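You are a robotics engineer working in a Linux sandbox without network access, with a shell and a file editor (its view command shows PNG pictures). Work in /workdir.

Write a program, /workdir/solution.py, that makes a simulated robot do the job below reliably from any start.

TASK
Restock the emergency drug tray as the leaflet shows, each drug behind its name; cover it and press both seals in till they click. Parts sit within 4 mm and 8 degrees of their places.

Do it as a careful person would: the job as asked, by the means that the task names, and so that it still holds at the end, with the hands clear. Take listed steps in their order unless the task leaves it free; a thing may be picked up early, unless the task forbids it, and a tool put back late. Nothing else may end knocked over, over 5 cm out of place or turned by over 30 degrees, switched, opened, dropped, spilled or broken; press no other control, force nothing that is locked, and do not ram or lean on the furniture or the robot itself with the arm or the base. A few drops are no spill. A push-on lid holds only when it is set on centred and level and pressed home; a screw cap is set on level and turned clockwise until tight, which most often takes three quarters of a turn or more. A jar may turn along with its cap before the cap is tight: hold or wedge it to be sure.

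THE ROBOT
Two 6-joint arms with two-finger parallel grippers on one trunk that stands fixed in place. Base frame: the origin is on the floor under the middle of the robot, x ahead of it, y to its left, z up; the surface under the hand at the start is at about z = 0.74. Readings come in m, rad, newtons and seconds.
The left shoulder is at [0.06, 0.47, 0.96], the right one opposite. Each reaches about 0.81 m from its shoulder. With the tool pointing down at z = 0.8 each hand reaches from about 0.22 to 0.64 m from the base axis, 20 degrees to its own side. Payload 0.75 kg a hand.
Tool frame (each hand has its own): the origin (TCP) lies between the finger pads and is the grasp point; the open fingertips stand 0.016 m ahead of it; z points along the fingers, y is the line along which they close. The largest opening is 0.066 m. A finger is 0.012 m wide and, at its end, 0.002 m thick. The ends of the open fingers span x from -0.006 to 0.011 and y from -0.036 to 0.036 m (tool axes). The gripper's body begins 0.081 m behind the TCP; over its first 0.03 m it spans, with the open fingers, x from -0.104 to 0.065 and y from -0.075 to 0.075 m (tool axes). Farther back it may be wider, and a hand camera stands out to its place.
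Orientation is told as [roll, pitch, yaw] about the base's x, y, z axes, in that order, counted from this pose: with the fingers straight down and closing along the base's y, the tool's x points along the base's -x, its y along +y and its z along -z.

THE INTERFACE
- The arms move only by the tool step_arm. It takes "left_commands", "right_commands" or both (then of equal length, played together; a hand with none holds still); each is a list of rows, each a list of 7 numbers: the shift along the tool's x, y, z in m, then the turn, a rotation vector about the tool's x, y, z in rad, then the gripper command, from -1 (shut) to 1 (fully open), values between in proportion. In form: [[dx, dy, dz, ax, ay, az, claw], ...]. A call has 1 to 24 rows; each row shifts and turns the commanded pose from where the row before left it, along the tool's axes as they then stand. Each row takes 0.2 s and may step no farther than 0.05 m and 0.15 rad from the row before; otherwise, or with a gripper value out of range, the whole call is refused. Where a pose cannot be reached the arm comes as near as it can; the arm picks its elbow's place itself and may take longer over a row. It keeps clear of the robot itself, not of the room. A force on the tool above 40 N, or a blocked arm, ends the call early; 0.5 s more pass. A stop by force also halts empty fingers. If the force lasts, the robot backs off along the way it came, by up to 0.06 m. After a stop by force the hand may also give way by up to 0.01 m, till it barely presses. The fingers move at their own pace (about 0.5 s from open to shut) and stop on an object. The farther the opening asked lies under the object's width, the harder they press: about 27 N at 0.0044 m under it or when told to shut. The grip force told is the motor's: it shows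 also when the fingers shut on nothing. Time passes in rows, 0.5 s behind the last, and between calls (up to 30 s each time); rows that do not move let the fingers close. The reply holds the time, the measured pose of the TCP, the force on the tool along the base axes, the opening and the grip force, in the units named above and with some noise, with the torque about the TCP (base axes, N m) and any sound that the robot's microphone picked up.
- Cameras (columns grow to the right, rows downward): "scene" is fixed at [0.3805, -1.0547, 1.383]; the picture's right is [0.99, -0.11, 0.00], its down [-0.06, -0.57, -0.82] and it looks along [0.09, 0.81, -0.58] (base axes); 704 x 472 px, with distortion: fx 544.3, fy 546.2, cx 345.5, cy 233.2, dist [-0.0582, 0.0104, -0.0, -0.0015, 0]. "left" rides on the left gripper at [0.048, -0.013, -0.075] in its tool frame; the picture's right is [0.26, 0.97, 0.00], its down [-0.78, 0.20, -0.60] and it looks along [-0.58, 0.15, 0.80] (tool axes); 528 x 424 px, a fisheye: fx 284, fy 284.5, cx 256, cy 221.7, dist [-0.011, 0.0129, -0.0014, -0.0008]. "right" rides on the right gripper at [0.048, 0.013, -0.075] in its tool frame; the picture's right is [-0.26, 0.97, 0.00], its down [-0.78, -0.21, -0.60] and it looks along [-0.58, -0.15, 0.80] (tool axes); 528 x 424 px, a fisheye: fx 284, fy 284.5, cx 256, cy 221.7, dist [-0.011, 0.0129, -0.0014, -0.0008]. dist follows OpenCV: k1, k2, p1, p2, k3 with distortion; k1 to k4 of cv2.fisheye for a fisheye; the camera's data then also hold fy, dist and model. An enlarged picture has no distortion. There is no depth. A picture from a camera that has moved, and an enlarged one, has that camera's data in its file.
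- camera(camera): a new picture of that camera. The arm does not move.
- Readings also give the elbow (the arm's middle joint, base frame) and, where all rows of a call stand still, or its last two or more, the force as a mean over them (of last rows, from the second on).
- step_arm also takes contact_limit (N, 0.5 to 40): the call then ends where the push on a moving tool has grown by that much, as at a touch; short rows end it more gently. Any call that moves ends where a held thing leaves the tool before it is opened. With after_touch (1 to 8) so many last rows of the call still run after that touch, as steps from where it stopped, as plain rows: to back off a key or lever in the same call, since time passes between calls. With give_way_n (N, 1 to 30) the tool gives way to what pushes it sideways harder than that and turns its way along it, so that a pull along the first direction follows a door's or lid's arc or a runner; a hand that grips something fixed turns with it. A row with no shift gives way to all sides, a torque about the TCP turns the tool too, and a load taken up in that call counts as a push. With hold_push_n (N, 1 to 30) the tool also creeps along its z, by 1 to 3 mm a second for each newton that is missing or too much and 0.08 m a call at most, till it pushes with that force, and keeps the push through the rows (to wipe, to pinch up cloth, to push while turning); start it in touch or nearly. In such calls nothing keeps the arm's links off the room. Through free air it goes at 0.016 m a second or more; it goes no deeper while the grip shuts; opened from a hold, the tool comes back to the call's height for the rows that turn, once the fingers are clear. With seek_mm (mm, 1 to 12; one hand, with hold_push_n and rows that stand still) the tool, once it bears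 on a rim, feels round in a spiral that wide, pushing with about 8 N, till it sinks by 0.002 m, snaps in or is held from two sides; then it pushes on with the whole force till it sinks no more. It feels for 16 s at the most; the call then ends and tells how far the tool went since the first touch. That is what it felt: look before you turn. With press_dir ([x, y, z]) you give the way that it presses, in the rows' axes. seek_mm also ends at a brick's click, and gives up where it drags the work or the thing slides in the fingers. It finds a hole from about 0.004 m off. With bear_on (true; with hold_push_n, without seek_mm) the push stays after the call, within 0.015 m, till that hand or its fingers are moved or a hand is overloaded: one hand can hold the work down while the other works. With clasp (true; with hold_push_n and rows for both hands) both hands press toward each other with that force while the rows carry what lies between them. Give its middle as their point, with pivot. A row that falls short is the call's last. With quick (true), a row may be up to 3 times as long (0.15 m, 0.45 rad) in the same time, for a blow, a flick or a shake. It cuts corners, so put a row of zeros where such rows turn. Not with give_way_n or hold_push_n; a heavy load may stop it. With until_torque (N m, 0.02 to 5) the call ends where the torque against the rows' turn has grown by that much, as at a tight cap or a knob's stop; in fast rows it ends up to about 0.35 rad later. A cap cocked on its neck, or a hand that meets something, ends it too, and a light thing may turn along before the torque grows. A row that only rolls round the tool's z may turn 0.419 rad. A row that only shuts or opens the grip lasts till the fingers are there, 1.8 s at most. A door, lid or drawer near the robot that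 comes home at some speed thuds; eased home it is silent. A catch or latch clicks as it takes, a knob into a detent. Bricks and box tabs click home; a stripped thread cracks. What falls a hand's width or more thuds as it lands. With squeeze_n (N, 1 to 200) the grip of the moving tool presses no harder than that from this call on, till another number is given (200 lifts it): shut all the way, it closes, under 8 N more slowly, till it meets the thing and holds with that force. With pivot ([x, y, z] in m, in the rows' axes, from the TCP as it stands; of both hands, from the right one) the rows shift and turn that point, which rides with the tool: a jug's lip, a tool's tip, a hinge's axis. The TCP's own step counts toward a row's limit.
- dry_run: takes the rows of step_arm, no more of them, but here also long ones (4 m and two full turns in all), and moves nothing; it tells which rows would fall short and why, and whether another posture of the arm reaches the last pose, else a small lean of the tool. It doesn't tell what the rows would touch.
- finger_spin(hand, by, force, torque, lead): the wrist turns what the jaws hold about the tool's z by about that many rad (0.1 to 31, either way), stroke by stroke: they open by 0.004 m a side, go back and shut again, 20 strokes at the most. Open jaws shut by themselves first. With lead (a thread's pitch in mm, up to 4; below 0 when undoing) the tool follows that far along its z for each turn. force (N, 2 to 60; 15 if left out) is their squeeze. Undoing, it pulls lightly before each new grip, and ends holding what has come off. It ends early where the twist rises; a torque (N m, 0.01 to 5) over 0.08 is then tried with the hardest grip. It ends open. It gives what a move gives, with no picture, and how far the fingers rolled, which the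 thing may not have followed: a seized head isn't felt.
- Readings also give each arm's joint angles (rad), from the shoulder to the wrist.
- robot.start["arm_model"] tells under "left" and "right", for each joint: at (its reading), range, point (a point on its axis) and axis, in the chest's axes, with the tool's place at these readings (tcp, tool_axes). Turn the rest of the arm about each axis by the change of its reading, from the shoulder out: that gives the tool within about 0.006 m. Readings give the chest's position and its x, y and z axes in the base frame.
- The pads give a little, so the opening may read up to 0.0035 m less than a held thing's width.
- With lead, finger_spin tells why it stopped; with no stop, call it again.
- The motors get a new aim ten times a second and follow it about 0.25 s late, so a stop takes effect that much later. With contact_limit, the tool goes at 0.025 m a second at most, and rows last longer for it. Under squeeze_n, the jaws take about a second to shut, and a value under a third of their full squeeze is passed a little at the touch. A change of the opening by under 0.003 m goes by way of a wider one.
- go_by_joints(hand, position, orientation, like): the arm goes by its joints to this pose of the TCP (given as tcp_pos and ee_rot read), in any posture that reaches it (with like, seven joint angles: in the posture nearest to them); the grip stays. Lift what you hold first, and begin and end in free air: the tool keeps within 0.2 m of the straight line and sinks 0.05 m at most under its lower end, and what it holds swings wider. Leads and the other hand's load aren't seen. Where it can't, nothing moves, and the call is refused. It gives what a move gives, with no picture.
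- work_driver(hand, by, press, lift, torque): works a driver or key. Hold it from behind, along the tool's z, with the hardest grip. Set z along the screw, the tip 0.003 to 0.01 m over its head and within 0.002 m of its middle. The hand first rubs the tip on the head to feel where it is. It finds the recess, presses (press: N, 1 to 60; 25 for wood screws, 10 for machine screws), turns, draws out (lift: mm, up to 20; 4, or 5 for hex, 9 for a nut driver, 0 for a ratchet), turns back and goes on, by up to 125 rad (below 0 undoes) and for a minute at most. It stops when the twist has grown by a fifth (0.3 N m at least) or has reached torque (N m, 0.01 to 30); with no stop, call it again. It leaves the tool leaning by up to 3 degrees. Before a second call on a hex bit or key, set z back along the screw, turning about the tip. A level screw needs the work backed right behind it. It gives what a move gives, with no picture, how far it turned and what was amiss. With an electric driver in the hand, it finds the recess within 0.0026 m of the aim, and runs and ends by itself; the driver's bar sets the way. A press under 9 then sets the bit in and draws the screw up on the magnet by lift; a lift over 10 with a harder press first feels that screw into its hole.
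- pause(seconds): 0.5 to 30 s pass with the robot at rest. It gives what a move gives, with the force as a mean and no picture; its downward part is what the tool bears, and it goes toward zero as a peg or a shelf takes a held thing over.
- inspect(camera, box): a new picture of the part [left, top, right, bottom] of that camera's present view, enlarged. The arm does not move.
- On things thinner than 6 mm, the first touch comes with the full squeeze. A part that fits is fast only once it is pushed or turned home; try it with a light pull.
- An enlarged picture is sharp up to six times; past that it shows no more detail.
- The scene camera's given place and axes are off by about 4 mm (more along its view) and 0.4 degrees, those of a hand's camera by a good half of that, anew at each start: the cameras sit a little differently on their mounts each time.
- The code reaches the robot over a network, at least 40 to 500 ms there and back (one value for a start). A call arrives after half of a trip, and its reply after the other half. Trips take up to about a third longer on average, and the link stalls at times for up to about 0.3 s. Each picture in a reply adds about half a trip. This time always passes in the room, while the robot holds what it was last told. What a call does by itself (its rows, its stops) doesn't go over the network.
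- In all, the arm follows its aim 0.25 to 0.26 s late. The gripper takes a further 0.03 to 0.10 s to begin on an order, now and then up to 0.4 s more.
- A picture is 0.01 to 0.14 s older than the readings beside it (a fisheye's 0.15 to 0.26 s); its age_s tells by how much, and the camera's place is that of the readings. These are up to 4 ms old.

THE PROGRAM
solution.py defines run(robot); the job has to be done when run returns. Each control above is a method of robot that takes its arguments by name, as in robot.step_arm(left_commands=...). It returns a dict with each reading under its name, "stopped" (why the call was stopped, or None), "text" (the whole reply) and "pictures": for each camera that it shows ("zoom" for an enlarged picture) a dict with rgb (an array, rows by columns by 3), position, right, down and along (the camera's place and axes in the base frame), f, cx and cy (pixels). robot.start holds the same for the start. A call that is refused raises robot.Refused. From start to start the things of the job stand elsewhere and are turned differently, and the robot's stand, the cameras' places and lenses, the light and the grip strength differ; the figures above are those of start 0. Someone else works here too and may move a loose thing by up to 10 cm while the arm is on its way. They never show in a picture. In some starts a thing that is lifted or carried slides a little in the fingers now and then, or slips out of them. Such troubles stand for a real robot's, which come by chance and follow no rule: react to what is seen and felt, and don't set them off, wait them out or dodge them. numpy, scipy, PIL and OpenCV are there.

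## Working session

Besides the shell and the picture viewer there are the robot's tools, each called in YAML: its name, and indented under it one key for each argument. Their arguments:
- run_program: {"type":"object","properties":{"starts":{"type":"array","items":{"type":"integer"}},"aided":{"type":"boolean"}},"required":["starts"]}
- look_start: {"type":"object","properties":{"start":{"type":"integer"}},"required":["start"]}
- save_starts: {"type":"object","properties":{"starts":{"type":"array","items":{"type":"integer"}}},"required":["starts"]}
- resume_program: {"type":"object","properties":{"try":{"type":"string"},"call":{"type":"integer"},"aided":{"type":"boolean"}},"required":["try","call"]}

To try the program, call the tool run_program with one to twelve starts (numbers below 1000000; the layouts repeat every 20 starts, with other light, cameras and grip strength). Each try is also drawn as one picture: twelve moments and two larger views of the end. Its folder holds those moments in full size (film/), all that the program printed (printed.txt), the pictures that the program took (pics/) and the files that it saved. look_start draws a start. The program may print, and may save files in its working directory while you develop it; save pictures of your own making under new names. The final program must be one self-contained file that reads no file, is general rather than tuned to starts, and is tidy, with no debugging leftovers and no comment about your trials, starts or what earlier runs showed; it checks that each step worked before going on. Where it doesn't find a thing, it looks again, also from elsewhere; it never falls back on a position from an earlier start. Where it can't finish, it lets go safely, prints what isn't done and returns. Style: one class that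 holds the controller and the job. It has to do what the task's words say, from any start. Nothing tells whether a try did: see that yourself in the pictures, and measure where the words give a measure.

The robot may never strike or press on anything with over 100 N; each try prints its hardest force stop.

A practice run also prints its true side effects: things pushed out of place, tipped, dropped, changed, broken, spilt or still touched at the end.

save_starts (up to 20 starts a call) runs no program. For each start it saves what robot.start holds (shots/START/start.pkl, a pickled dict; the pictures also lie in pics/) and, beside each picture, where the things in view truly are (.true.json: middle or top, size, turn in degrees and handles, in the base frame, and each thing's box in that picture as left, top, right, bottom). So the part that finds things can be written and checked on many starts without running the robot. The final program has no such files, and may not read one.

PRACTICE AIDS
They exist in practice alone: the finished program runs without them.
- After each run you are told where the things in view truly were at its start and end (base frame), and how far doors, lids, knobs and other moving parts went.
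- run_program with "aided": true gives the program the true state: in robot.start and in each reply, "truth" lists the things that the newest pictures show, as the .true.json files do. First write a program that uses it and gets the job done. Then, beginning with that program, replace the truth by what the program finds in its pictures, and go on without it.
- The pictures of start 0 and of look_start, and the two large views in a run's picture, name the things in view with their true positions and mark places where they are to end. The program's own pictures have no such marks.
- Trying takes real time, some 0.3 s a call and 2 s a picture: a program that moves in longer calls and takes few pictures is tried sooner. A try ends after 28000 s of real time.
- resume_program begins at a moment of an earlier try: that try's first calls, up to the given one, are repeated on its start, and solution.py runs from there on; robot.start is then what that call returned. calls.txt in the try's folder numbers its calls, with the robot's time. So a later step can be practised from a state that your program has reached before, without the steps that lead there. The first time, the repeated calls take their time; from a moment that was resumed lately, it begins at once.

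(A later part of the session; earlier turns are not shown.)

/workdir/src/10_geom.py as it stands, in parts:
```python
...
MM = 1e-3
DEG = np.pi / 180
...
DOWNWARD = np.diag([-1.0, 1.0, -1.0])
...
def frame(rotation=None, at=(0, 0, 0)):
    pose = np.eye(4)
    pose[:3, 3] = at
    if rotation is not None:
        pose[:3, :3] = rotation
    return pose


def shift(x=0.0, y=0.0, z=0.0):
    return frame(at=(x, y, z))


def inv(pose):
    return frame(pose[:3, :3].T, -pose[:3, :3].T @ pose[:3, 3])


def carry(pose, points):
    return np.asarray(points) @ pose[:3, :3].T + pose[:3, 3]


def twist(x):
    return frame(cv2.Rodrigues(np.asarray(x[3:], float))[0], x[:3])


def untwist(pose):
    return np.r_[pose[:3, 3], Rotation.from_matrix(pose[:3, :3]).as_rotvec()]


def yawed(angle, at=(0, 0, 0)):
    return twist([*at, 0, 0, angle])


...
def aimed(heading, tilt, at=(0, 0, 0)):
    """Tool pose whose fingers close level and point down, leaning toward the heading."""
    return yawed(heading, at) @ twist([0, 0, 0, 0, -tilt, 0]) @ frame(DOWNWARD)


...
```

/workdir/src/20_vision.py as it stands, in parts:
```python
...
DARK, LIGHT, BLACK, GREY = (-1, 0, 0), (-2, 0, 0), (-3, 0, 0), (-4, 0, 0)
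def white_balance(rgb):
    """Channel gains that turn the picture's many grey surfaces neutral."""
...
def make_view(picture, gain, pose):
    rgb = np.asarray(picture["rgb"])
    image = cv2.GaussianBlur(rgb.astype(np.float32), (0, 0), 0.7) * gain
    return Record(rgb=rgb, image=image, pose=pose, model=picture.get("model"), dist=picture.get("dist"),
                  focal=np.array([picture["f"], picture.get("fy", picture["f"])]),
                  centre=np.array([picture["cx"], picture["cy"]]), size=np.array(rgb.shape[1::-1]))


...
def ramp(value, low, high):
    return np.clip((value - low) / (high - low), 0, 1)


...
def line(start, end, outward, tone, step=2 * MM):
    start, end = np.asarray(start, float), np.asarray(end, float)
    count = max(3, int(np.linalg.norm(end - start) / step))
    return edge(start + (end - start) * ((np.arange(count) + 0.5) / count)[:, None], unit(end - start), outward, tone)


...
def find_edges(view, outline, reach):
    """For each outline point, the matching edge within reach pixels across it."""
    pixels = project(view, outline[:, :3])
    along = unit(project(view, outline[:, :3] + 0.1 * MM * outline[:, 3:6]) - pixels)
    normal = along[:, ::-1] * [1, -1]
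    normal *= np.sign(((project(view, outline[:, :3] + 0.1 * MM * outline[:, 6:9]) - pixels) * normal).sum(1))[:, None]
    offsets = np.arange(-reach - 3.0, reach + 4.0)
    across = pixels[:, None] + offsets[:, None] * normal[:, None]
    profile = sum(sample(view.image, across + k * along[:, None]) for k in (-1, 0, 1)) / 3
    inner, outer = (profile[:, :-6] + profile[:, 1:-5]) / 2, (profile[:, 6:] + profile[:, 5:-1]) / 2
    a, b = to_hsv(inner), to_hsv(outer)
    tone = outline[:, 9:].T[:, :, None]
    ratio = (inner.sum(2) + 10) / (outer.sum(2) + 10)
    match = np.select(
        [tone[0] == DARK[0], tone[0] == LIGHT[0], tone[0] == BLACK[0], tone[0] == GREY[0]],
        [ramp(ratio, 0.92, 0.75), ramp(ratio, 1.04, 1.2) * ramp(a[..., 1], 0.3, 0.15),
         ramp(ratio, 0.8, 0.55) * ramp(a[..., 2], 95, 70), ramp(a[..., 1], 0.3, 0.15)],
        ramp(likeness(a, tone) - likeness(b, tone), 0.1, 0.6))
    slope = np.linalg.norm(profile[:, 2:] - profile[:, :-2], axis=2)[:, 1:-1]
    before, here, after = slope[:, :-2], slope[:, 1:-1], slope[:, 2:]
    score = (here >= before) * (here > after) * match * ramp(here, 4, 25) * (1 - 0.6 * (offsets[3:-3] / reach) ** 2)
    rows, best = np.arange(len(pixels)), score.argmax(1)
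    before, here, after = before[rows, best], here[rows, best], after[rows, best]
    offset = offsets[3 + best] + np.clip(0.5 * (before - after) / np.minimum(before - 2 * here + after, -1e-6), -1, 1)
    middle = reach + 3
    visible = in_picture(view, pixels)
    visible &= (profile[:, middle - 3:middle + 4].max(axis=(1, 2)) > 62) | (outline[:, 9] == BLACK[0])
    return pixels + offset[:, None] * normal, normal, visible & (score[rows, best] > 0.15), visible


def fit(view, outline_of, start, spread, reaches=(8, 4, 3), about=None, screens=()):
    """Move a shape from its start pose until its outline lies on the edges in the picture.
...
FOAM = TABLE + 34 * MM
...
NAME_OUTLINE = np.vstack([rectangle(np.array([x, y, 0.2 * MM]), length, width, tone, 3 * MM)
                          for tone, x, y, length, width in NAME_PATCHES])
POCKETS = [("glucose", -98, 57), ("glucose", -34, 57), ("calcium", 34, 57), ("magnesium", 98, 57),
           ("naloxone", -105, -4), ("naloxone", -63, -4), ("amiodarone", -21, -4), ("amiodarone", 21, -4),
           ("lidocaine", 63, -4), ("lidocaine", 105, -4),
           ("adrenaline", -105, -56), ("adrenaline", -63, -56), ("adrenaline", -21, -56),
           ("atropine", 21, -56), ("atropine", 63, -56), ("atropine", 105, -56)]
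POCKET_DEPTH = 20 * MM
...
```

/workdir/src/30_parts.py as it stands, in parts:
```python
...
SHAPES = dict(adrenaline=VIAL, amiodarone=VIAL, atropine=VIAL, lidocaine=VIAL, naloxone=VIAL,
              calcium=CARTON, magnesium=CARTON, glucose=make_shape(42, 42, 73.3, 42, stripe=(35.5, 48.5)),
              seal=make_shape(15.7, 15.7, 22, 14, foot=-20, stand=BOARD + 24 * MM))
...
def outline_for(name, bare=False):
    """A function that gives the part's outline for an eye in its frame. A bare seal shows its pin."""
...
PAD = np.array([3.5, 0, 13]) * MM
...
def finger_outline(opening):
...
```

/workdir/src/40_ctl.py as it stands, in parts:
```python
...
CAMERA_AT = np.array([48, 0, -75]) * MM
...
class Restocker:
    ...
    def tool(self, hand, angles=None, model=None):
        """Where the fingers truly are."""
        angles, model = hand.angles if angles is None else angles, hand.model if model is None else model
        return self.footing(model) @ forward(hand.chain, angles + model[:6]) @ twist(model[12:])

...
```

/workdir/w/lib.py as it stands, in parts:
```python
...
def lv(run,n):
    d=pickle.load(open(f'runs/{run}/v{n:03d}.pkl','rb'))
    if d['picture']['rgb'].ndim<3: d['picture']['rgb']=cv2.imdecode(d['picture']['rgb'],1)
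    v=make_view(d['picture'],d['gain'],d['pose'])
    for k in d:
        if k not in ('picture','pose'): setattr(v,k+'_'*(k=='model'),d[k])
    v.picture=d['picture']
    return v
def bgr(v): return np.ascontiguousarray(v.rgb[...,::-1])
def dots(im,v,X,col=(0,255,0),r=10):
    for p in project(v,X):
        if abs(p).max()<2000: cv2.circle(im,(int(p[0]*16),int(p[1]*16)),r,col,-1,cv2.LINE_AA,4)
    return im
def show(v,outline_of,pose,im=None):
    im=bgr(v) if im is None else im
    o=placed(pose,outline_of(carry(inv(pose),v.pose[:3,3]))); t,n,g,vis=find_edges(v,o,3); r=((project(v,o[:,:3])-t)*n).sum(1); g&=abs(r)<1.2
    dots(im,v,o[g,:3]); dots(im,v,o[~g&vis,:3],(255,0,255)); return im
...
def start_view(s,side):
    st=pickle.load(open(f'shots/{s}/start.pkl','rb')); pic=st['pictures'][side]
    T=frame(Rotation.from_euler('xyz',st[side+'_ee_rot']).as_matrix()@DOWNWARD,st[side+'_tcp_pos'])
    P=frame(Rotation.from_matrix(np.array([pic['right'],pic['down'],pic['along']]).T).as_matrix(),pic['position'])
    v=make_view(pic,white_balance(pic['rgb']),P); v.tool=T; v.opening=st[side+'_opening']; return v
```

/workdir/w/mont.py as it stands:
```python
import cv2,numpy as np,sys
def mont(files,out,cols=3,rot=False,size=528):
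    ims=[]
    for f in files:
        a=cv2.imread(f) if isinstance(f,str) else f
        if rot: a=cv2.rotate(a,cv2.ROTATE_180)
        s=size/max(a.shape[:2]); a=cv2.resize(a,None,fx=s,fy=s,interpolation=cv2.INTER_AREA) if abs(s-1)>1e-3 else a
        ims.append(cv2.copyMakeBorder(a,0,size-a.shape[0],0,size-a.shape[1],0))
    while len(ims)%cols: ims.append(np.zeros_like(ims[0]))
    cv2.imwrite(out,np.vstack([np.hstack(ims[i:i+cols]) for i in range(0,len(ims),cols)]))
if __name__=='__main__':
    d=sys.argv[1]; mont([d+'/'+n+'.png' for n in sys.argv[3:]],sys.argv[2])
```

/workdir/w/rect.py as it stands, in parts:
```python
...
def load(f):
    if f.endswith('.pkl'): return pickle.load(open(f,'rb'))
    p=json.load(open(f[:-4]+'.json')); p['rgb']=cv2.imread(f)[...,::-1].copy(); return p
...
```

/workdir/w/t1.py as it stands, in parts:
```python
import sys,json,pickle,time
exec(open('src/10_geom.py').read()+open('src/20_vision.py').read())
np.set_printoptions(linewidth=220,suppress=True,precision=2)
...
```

View /workdir/w/a.png

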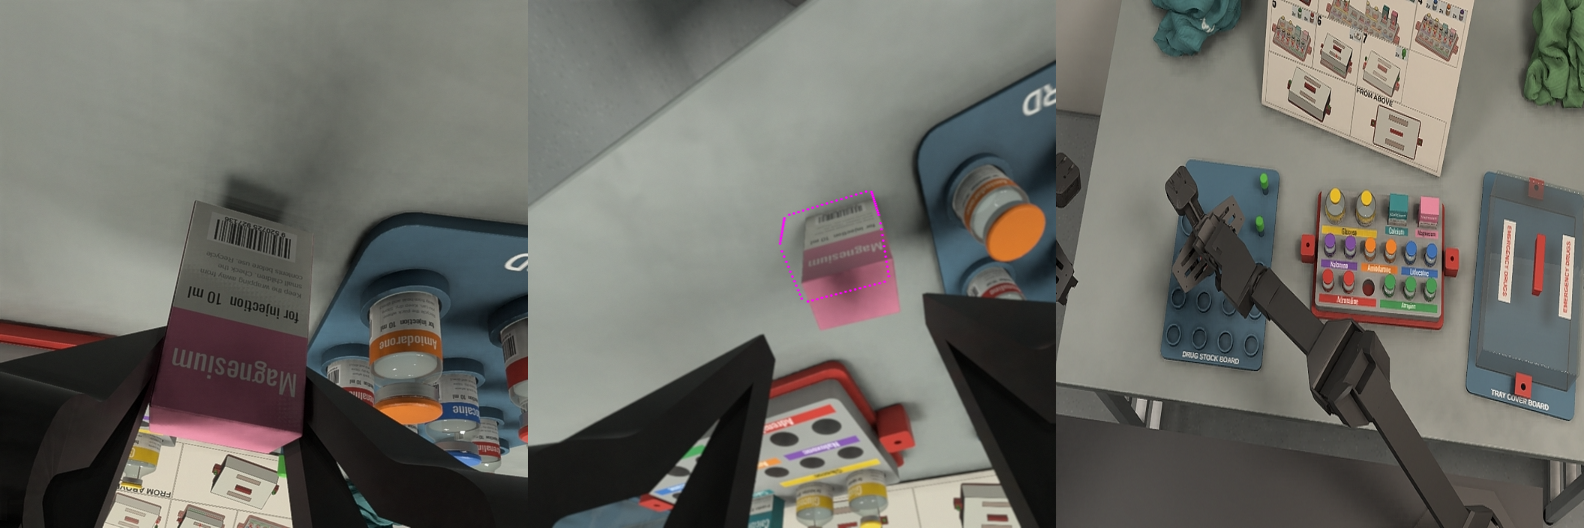

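```bash
cd /workdir; cat w/lg.py; python3 w/lg.py 017_start30 right 519 526 | cut -c1-220; grep -n "NOTE" runs/017_start30/out.txt | cut -c1-200 | head
```

```text
exec(open('w/lib.py').read())
run,side,a,b=sys.argv[1],sys.argv[2],int(sys.argv[3]),int(sys.argv[4])
np.set_printoptions(precision=1)
for l in pickle.load(open(f'runs/{run}/log.pkl','rb')):
    if a<=l['call']<=b:
        r=l[side]; T=r['tool']; print(l['call'],l['t'],carry(T,PAD)*1e3,Rotation.from_matrix(T[:3,:3]@DOWNWARD).as_euler('xyz')/DEG,'cmd-read',(r['cmd'][:3,3]-l[side+'_tcp_pos'])*1e3,l[side+'_contact_force'],l[side+'_wrist_torque'],l[side+'_opening'],l[side+'_finger_force'],l['stopped'] or '')
520 969.9 [445.2  87.4 843.8] [ -0.7 -30.   50.5] cmd-read [-2.6 -0.  -0.2] [-8.1, -13.2, 0.8] [0.11, -0.04, -0.04] 0.0368 0.1 
522 972.3 [447.3  85.2 820.4] [ -0.2 -30.9  49.7] cmd-read [-1.5 -3.3 -5.6] [0.7, 2.9, 2.6] [-0.06, 0.04, 0.05] 0.0368 0.1 
523 974.3 [446.2  83.  806. ] [ -0.2 -29.5  50. ] cmd-read [-0.9 -1.1  0.5] [-5.9, -11.5, 2.2] [-0.08, 0.08, 0.0] 0.0368 0.0 
524 976.4 [445.   88.6 815.1] [  0.3 -31.   49.8] cmd-read [-2.2 -5.7 -7.2] [1.4, 2.4, 3.1] [-0.09, 0.05, 0.06] 0.0368 0.0 
526 978.5 [449.2  90.8 852.3] [ -0.6 -31.5  50.7] cmd-read [-0.8  0.  19.4] [-1.0, -0.7, -4.3] [0.04, -0.05, 0.03] 0.0662 0.1 
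```

```bash
cd /workdir; cat > w/c5.py <<'E'
exec(open('w/lib.py').read())
import re
def whole(name,tone):
    base=outline_for(name); sh=SHAPES[name]; x,y=sh.length/2,sh.width/2
    def f(eye):
        P=[base(eye), line([-x+MM,-y,0],[x-MM,-y,0],[0,-1,-1],tone,1.5*MM)]
        for s in (-1,1): P.append(line([s*x,-y,MM],[s*x,-y,36*MM],[s,0,0],GREY,1.5*MM))
        return np.vstack(P)
    return f
def ml(v,outline_of,thr):
    pad=v.tool@frame(at=PAD); spread,best=[3,0.5,3,0.6,5,0.6],None; n=0
    for x,z,pitch in [(0,0,0)]+[(x,z,p) for x in (0,-4,4) for z in (0,5,10,15) for p in (0,-12,12)]:
        start=pad@twist([x*MM,0,z*MM,0,pitch*DEG,0])@inv(pad)@v.tool@v.hold; n+=1
        f=fit(v,outline_of,start,spread,(16,10,6,4,3),about=pad)
        if best is None or f.count>best.count: best=f
        if best.share>thr: break
    e=untwist(inv(v.tool@v.hold)@best.pose)
    return f"{n:2d} {best.count} {best.share:.2f} {(e[:3]*1e3).round(1)} {(e[3:]/DEG).round(1)}",best
for f in sorted(glob.glob('runs/017*/out.txt')):
    run=f[5:-8]
    for n in range(15,52):
        v=lv(run,n)
        if v.load in('calcium','magnesium') and (v.side=='left' or (run[-2:] in('30','33') and n<30) or n%7==0):
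            a,_=ml(v,whole(v.load,LIGHT),.75); b,best=ml(v,whole(v.load,GREY),.75)
            print(run[-2:],n,v.side[0],v.load[:2],a,'|',b)
            if (run,n)==('017_start34',31): cv2.imwrite('w/a.png',show(v,whole(v.load,GREY),best.pose))
E
python3 w/c5.py
```

```text
27 22 l ca  1 117 0.94 [0.3 1.  0.4] [ 0.5 -0.4  0.3] |  1 117 0.94 [0.3 1.  0.4] [ 0.5 -0.4  0.3]
27 27 l ma  1 117 0.89 [0.3 1.3 0.1] [ 0.6 -0.4 -0. ] |  1 118 0.89 [0.3 1.3 0.1] [ 0.6 -0.4 -0.1]
28 22 l ca  1 133 0.96 [ 0.7  1.3 -0.1] [ 0.4 -0.8 -0.1] |  1 135 0.97 [ 0.7  1.3 -0.1] [ 0.4 -0.8 -0.1]
28 27 l ma  1 123 0.88 [-0.1  2.  -0.3] [1.2 0.1 0.3] |  1 133 0.94 [ 0.   0.7 -0.2] [-0.3 -0.   0.1]
29 22 l ca  1 123 0.95 [0.2 0.7 0.1] [ 0.5 -0.1 -0.1] |  1 125 0.96 [0.2 0.7 0.1] [ 0.5 -0.1 -0.1]
29 27 l ma  1 118 0.86 [-0.   1.4 -0.3] [0.8 0.  0.1] |  1 121 0.88 [-0.   1.4 -0.3] [ 0.8 -0.   0.1]
30 22 l ca  1 126 0.95 [ 0.   1.1 -0.2] [ 0.6 -0.1 -0. ] |  1 129 0.98 [ 0.   1.1 -0.2] [ 0.6 -0.1  0. ]
30 24 r ca  1 110 0.84 [-0.5  0.9 -0.8] [0.3 0.4 0. ] |  1 110 0.84 [-0.5  0.9 -0.8] [0.3 0.4 0. ]
30 25 r ca  1 126 0.93 [ 0.6  0.9 -0.2] [ 0.9 -0.6  0.1] |  1 126 0.93 [ 0.6  0.9 -0.2] [ 0.9 -0.6  0.1]
30 26 r ca  1 107 0.84 [ 1.   0.9 -0.3] [ 0.7 -0.9 -0.3] |  1 107 0.84 [ 1.   0.9 -0.3] [ 0.7 -0.9 -0.3]
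30 27 r ca  1 116 0.88 [ 0.8  0.5 -0.3] [ 0.3 -0.8 -0.2] |  1 116 0.88 [ 0.8  0.5 -0.3] [ 0.3 -0.8 -0.2]
30 28 r ca  1 106 0.84 [ 0.9  1.4 -0.3] [ 1.4 -1.  -0.3] |  1 108 0.86 [ 0.9  1.4 -0.3] [ 1.4 -1.  -0.3]
30 29 r ca  1 112 0.88 [ 0.8  0.6 -0.2] [ 0.5 -0.9 -0.4] |  1 112 0.88 [ 0.8  0.6 -0.2] [ 0.5 -0.9 -0.4]
30 35 r ca  1 116 0.89 [ 0.9  0.8 -0.2] [ 0.8 -0.9 -0.5] |  1 116 0.89 [ 0.9  0.8 -0.2] [ 0.8 -0.9 -0.5]
30 44 l ma  1 127 0.94 [ 0.   1.5 -0.1] [ 0.6 -0.1 -0.2] |  1 130 0.96 [-0.   1.5 -0.1] [ 0.6 -0.  -0.1]
30 49 r ma  1 136 1.00 [ 0.4  1.3 -0.2] [ 1.4 -0.4 -0. ] |  1 136 1.00 [ 0.4  1.3 -0.2] [ 1.4 -0.4 -0. ]
31 24 l ca  1 124 0.96 [-0.4  1.1 -0.1] [0.7 0.4 0.1] |  1 124 0.96 [-0.4  1.1 -0.1] [0.7 0.4 0.1]
31 29 l ma  1 131 0.94 [-0.3  1.4 -0.2] [0.9 0.2 0.1] |  1 110 0.86 [ 0.5 -0.2  0. ] [-0.5 -0.4 -0.3]
32 22 l ca  1 121 0.92 [-3.5  0.8  0.4] [ 0.7  0.4 -0.2] |  1 121 0.92 [-3.5  0.8  0.4] [ 0.7  0.4 -0.1]
32 27 l ma  1 114 0.83 [-3.3  1.5  0.5] [ 0.8 -0.  -0.2] |  1 122 0.89 [-3.3  1.5  0.5] [ 0.9 -0.  -0.1]
33 22 l ca  1 120 0.92 [-0.1  0.1  0.2] [0.3 0.1 0.2] |  1 121 0.93 [-0.1  0.1  0.2] [0.3 0.1 0.1]
33 24 r ca  1 105 0.83 [-0.   0.4 -0.4] [ 0.4 -0.2  0.1] |  1 105 0.83 [-0.   0.4 -0.4] [ 0.4 -0.2  0.1]
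33 25 r ca  1 113 0.89 [ 0.6  1.2 -0.2] [ 1.2 -0.6 -0. ] |  1 113 0.89 [ 0.6  1.2 -0.2] [ 1.2 -0.6 -0. ]
33 27 l ma  1 127 0.88 [ 0.1  1.1 -0.5] [ 0.6 -0.3 -0.4] |  1 131 0.91 [ 0.1  1.1 -0.5] [ 0.7 -0.3 -0.4]
33 29 r ma  1 135 0.98 [-0.1  0.5 -0.5] [ 0.4 -0.   0.1] |  1 135 0.98 [-0.1  0.5 -0.5] [ 0.4 -0.   0.1]
34 26 l ca  1 121 0.92 [-3.2  0.8  0.3] [ 0.8  0.  -0.4] |  1 123 0.94 [-3.2  0.8  0.3] [ 0.8  0.  -0.4]
34 28 r ca  1 130 0.96 [-0.2  0.7 -0.8] [ 0.1 -0.   0.2] |  1 130 0.96 [-0.2  0.7 -0.8] [ 0.1 -0.   0.2]
34 31 l ma  1 115 0.85 [-3.3  0.4  0.3] [ 0.9  0.  -0.3] |  1 121 0.89 [-3.3  0.5  0.3] [ 1.   0.  -0.2]
```

```bash
cd /workdir; for d in runs/017* runs/015*; do echo -n "${d: -2} "; grep -E "\] (left|right) \[" $d/out.txt | sed 's/.*seat//' | tr '\n' ' '; echo; done; cat > w/c6.py <<'E'
exec(open('w/lib.py').read())
ims=[]
for run in ('017_start32','017_start34','017_start33'):
    st=pickle.load(open(f'runs/{run}/start.pkl','rb')); pic=st['pictures']['left']
    T=frame(Rotation.from_euler('xyz',st['left_ee_rot']).as_matrix()@DOWNWARD,st['left_tcp_pos'])
    P=frame(Rotation.from_matrix(np.array([pic['right'],pic['down'],pic['along']]).T).as_matrix(),pic['position'])
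    v=make_view(pic,white_balance(pic['rgb']),inv(T)@P); o=finger_outline(st['left_opening'])
    f=fit(v,lambda e:o,np.eye(4),[2.5]*3+[.25]*3,(25,16,10,6,4,3),about=frame(at=CAMERA_AT)); print(f.count,f.share,untwist(f.pose)*1e3)
    ims.append(show(v,lambda e:o,f.pose)[200:])
cv2.imwrite('w/a.png',cv2.resize(np.vstack(ims),None,fx=1.8,fy=1.8))
E
python3 w/c6.py
```

```text
27  [-4.2 -0.7  2.7] [ 0.1 -0.1  0.1]  [-0.5  0.6 -1.3] [-0.1  0.  -0.1] 
28  [ 2.9 -1.1 -2.1] [0.1 0.1 0. ]  [-0.7  0.4 -0.8] [ 0.2 -0.1 -0.1] 
29  [-0.3  0.8 -0. ] [0.2 0.2 0.2]  [-1.2 -0.3 -3.8] [-0.1 -0.  -0. ] 
30  [-0.2 -1.8  1.5] [ 0.2 -0.1  0. ]  [-0.9 -0.  -1.8] [ 0.2  0.2 -0. ] 
31  [-1.1 -0.3 -0.8] [-0.  -0.2  0.1]  [1.2 2.8 0.4] [ 0.   0.1 -0.1] 
32  [-2.8 -2.9 -5.3] [-0.1 -0.  -1.4]  [ 2.   3.2 -4. ] [-0.1  0.1  0.1] 
33  [-2.7 -1.2  6.6] [-0.1 -0.   0.4]  [ 3.  -2.3 -0.4] [ 0.1  0.2 -0.1] 
34  [-3.  -0.5 -3.1] [-0.1 -0.  -1.3]  [1.7 0.9 0.4] [0.  0.1 0.1] 
t3  [-0.4 -2.3 -0.9] [0.1 0.  0.3]  [-4.3  2.9  2.5] [-0.1 -0.1 -0.1] 
t4  [-1.7  0.9  0.6] [ 0.3  0.  -0.1]  [-0.2  0.7 -0.8] [ 0.  -0.  -0.2] 
t5  [2.4 0.1 4.1] [ 0.3  0.  -0. ]  [ 0.1  0.9 -0. ] [0.2 0.1 0.1] 
t6  [ 3.5 -1.  -3. ] [ 0.1 -0.2  0.1]  [ 0.6 -0.8 -2.3] [ 0.3 -0.1 -0. ] Traceback (most recent call last):
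  File "/workdir/w/c6.py", line 8, in <module>
    f=fit(v,lambda e:o,np.eye(4),[2.5]*3+[.25]*3,(25,16,10,6,4,3),about=frame(at=CAMERA_AT)); print(f.count,f.share,untwist(f.pose)*1e3)
                                                                                 ^^^^^^^^^
NameError: name 'CAMERA_AT' is not defined
```

View /workdir/w/a.png

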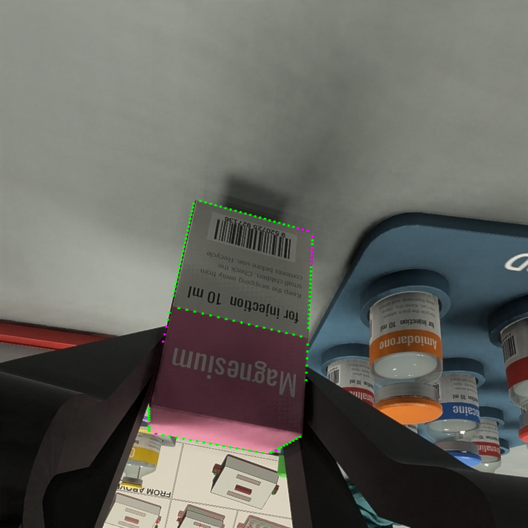

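```bash
cd /workdir; sed -i "s/about=frame(at=CAMERA_AT)/about=frame(at=(.048,0,-.075))/" w/c6.py; python3 w/c6.py
```

```text
85 0.8854166666666666 [ -2.8   -2.87  -5.29  -1.52  -0.35 -24.  ]
85 0.8854166666666666 [ -3.    -0.47  -3.12  -2.08  -0.52 -22.73]
92 0.9583333333333334 [-2.71 -1.2   6.61 -1.08 -0.46  6.29]
```

View /workdir/w/a.png

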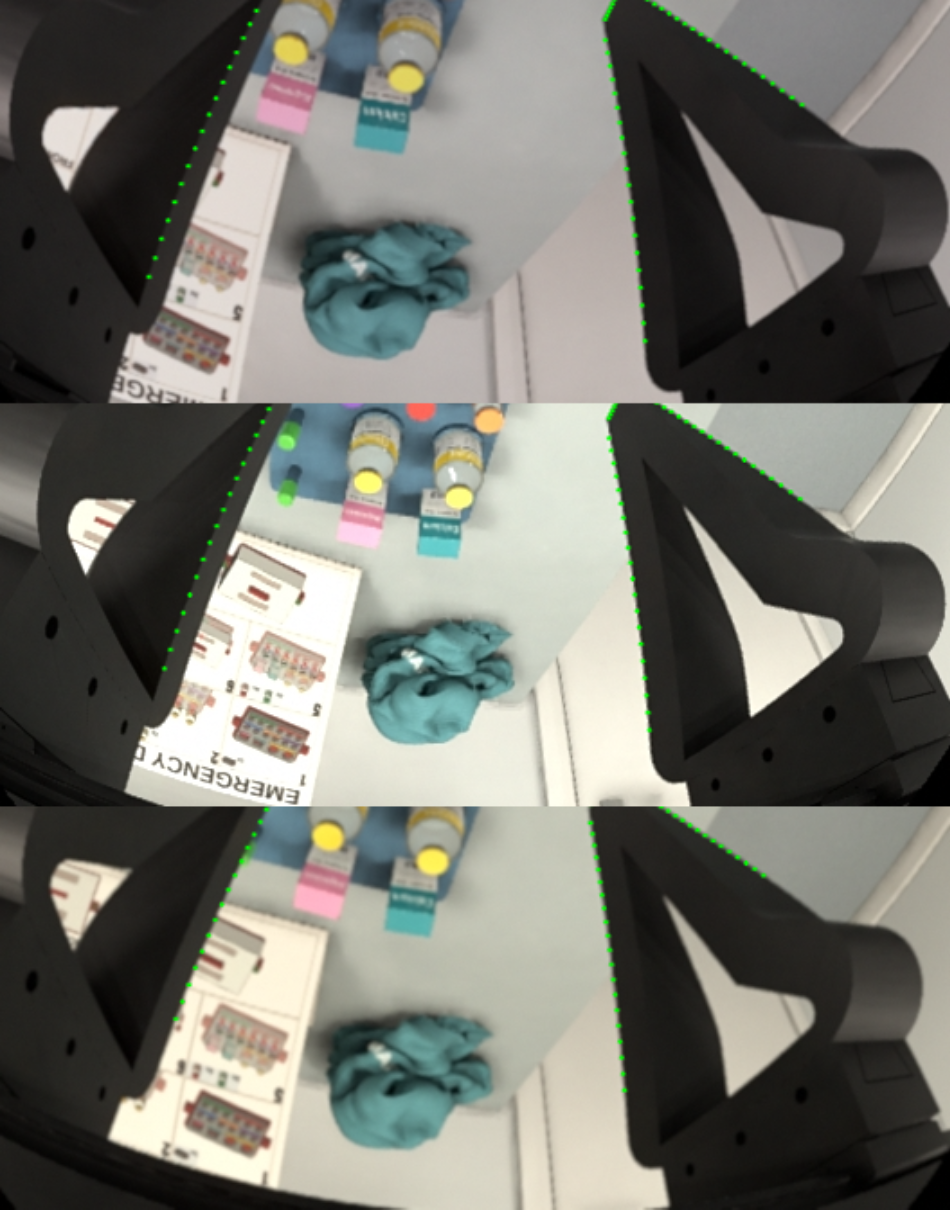

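```bash
cd /workdir; python3 - <<'E'
s=open('src/20_vision.py').read()
s=s.replace("""         ramp(ratio, 0.8, 0.55) * ramp(a[..., 2], 95, 70), ramp(a[..., 1], 0.3, 0.15)],""","""         ramp(ratio, 0.8, 0.55) * ramp(a[..., 2], 95, 70) * ramp(b[..., 2], 65, 85), ramp(a[..., 1], 0.3, 0.15)],""")
open('src/20_vision.py','w').write(s)
E
cat > w/c6.py <<'E'
exec(open('w/lib.py').read())
R=[]
for f in sorted(glob.glob('shots/*/start.pkl')+glob.glob('runs/01[57]*/start.pkl')):
    st=pickle.load(open(f,'rb'))
    for side in ('left','right'):
        pic=st['pictures'][side]
        T=frame(Rotation.from_euler('xyz',st[side+'_ee_rot']).as_matrix()@DOWNWARD,st[side+'_tcp_pos'])
        P=frame(Rotation.from_matrix(np.array([pic['right'],pic['down'],pic['along']]).T).as_matrix(),pic['position'])
        v=make_view(pic,white_balance(pic['rgb']),inv(T)@P); o=finger_outline(st[side+'_opening'])
        F=[fit(v,lambda e:o,shift(x*MM,0,z*MM),[2.5]*3+[.25]*3,(25,16,10,6,4,3),about=frame(at=(.048,0,-.075))) for x,z in ((0,0),(0,4),(0,-4),(3,0),(-3,0))]
        g=F[0]; b=max(F,key=lambda f:f.count); d=np.linalg.norm((g.pose-b.pose)[:3,3])*1e3
        R.append((g.share,g.strain,abs(untwist(g.pose)[3:]).max()/DEG,d))
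        if g.share<.93 or d>.7 or R[-1][2]>.5: print(f,side,g.count,round(g.share,2),round(g.strain,1),(untwist(g.pose)*1e3).round(1),'best',b.count,round(d,1))
R=np.array(R); print(len(R),R.min(0),R.max(0))
E
python3 w/c6.py
```

```text
runs/015_start6/start.pkl left 85 0.89 1.5 [ 3.5 -1.  -3.   0.9 -4.4  1.8] best 85 0.0
runs/017_start27/start.pkl left 87 0.91 1.6 [-4.2 -0.7  2.7  1.8 -1.7  2. ] best 87 0.0
runs/017_start29/start.pkl right 89 0.93 1.5 [-1.2 -0.3 -3.8 -0.9 -0.2 -0.7] best 89 0.0
shots/0/start.pkl left 85 0.89 0.8 [ 1.6  0.3  2.  -1.2  3.4 -0.5] best 85 0.0
shots/10/start.pkl left 85 0.89 1.0 [ 1.3 -0.1 -0.1  4.2  1.4  4.3] best 85 0.0
shots/10/start.pkl right 89 0.93 2.7 [ 3.7  0.9 -6.7 -0.1 -0.1 -2.2] best 89 0.0
shots/11/start.pkl left 89 0.93 1.8 [-2.7  0.4  4.2  0.4 -3.6  5.5] best 89 0.0
shots/11/start.pkl right 85 0.89 1.1 [ 3.  -1.5  1.5  4.5  4.5 -0.8] best 85 0.0
shots/14/start.pkl left 88 0.92 1.5 [-0.5 -0.5 -3.3  2.1 -2.   6.5] best 88 0.0
shots/19/start.pkl right 89 0.93 0.8 [ 1.6 -2.   0.3  3.6  3.  -3. ] best 89 0.0
shots/2/start.pkl left 89 0.93 2.5 [-4.1  0.7  6.3  2.9 -0.8  2.1] best 89 0.0
shots/6/start.pkl left 85 0.89 1.5 [ 3.5 -1.  -3.   0.9 -4.4  1.8] best 85 0.0
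shots/8/start.pkl left 87 0.91 0.7 [-0.7 -0.6 -0.6  0.5 -0.4  2.9] best 87 0.0
shots/9/start.pkl left 88 0.92 0.7 [-1.3  0.8  1.9  2.8  1.3 -0.1] best 88 0.0
64 [0.89 0.54 0.04 0.  ] [1.   2.67 0.4  0.01]
```

```bash
cd /workdir; cat > w/c7.py <<'E'
exec(open('w/lib.py').read())
CAMERA_AT=np.array([.048,0,-.075]); ims=[]
v=start_view(0,'right'); mount=inv(v.tool)@v.pose; tray=yawed(-np.pi/2,[.47,-.26,FOAM])
for u,vv,tilt,dist in ((0,10,.4,.28),(-20,10,.4,.27),(60,10,.4,.27),(-80,10,.4,.27)):
    pose=aimed(0,tilt); T=frame(at=carry(tray,[u*MM,vv*MM,.032])-carry(pose,CAMERA_AT+dist*np.array([-.24,0,.97])))@pose
    v.pose=T@mount; im=bgr(v); print(T[:3,3],carry(T,[0,0,-.2]))
    for name,x,y in POCKETS:
        P=tray@shift(x*MM,y*MM,-POCKET_DEPTH); dots(im,v,carry(P,outline_for(name)(carry(inv(P),v.pose[:3,3]))[:,:3]),(0,0,255))
    dots(im,v,carry(tray,NAME_OUTLINE[:,:3]),(255,0,0),6); ims.append(im[:280])
cv2.imwrite('w/a.png',np.vstack([np.hstack(ims[:2]),np.hstack(ims[2:])]))
E
python3 w/c7.py
```

```text
[ 0.39 -0.26  0.98] [ 0.31 -0.26  1.16]
[ 0.39 -0.24  0.97] [ 0.31 -0.24  1.16]
[ 0.39 -0.32  0.97] [ 0.31 -0.32  1.16]
[ 0.39 -0.18  0.97] [ 0.31 -0.18  1.16]
```

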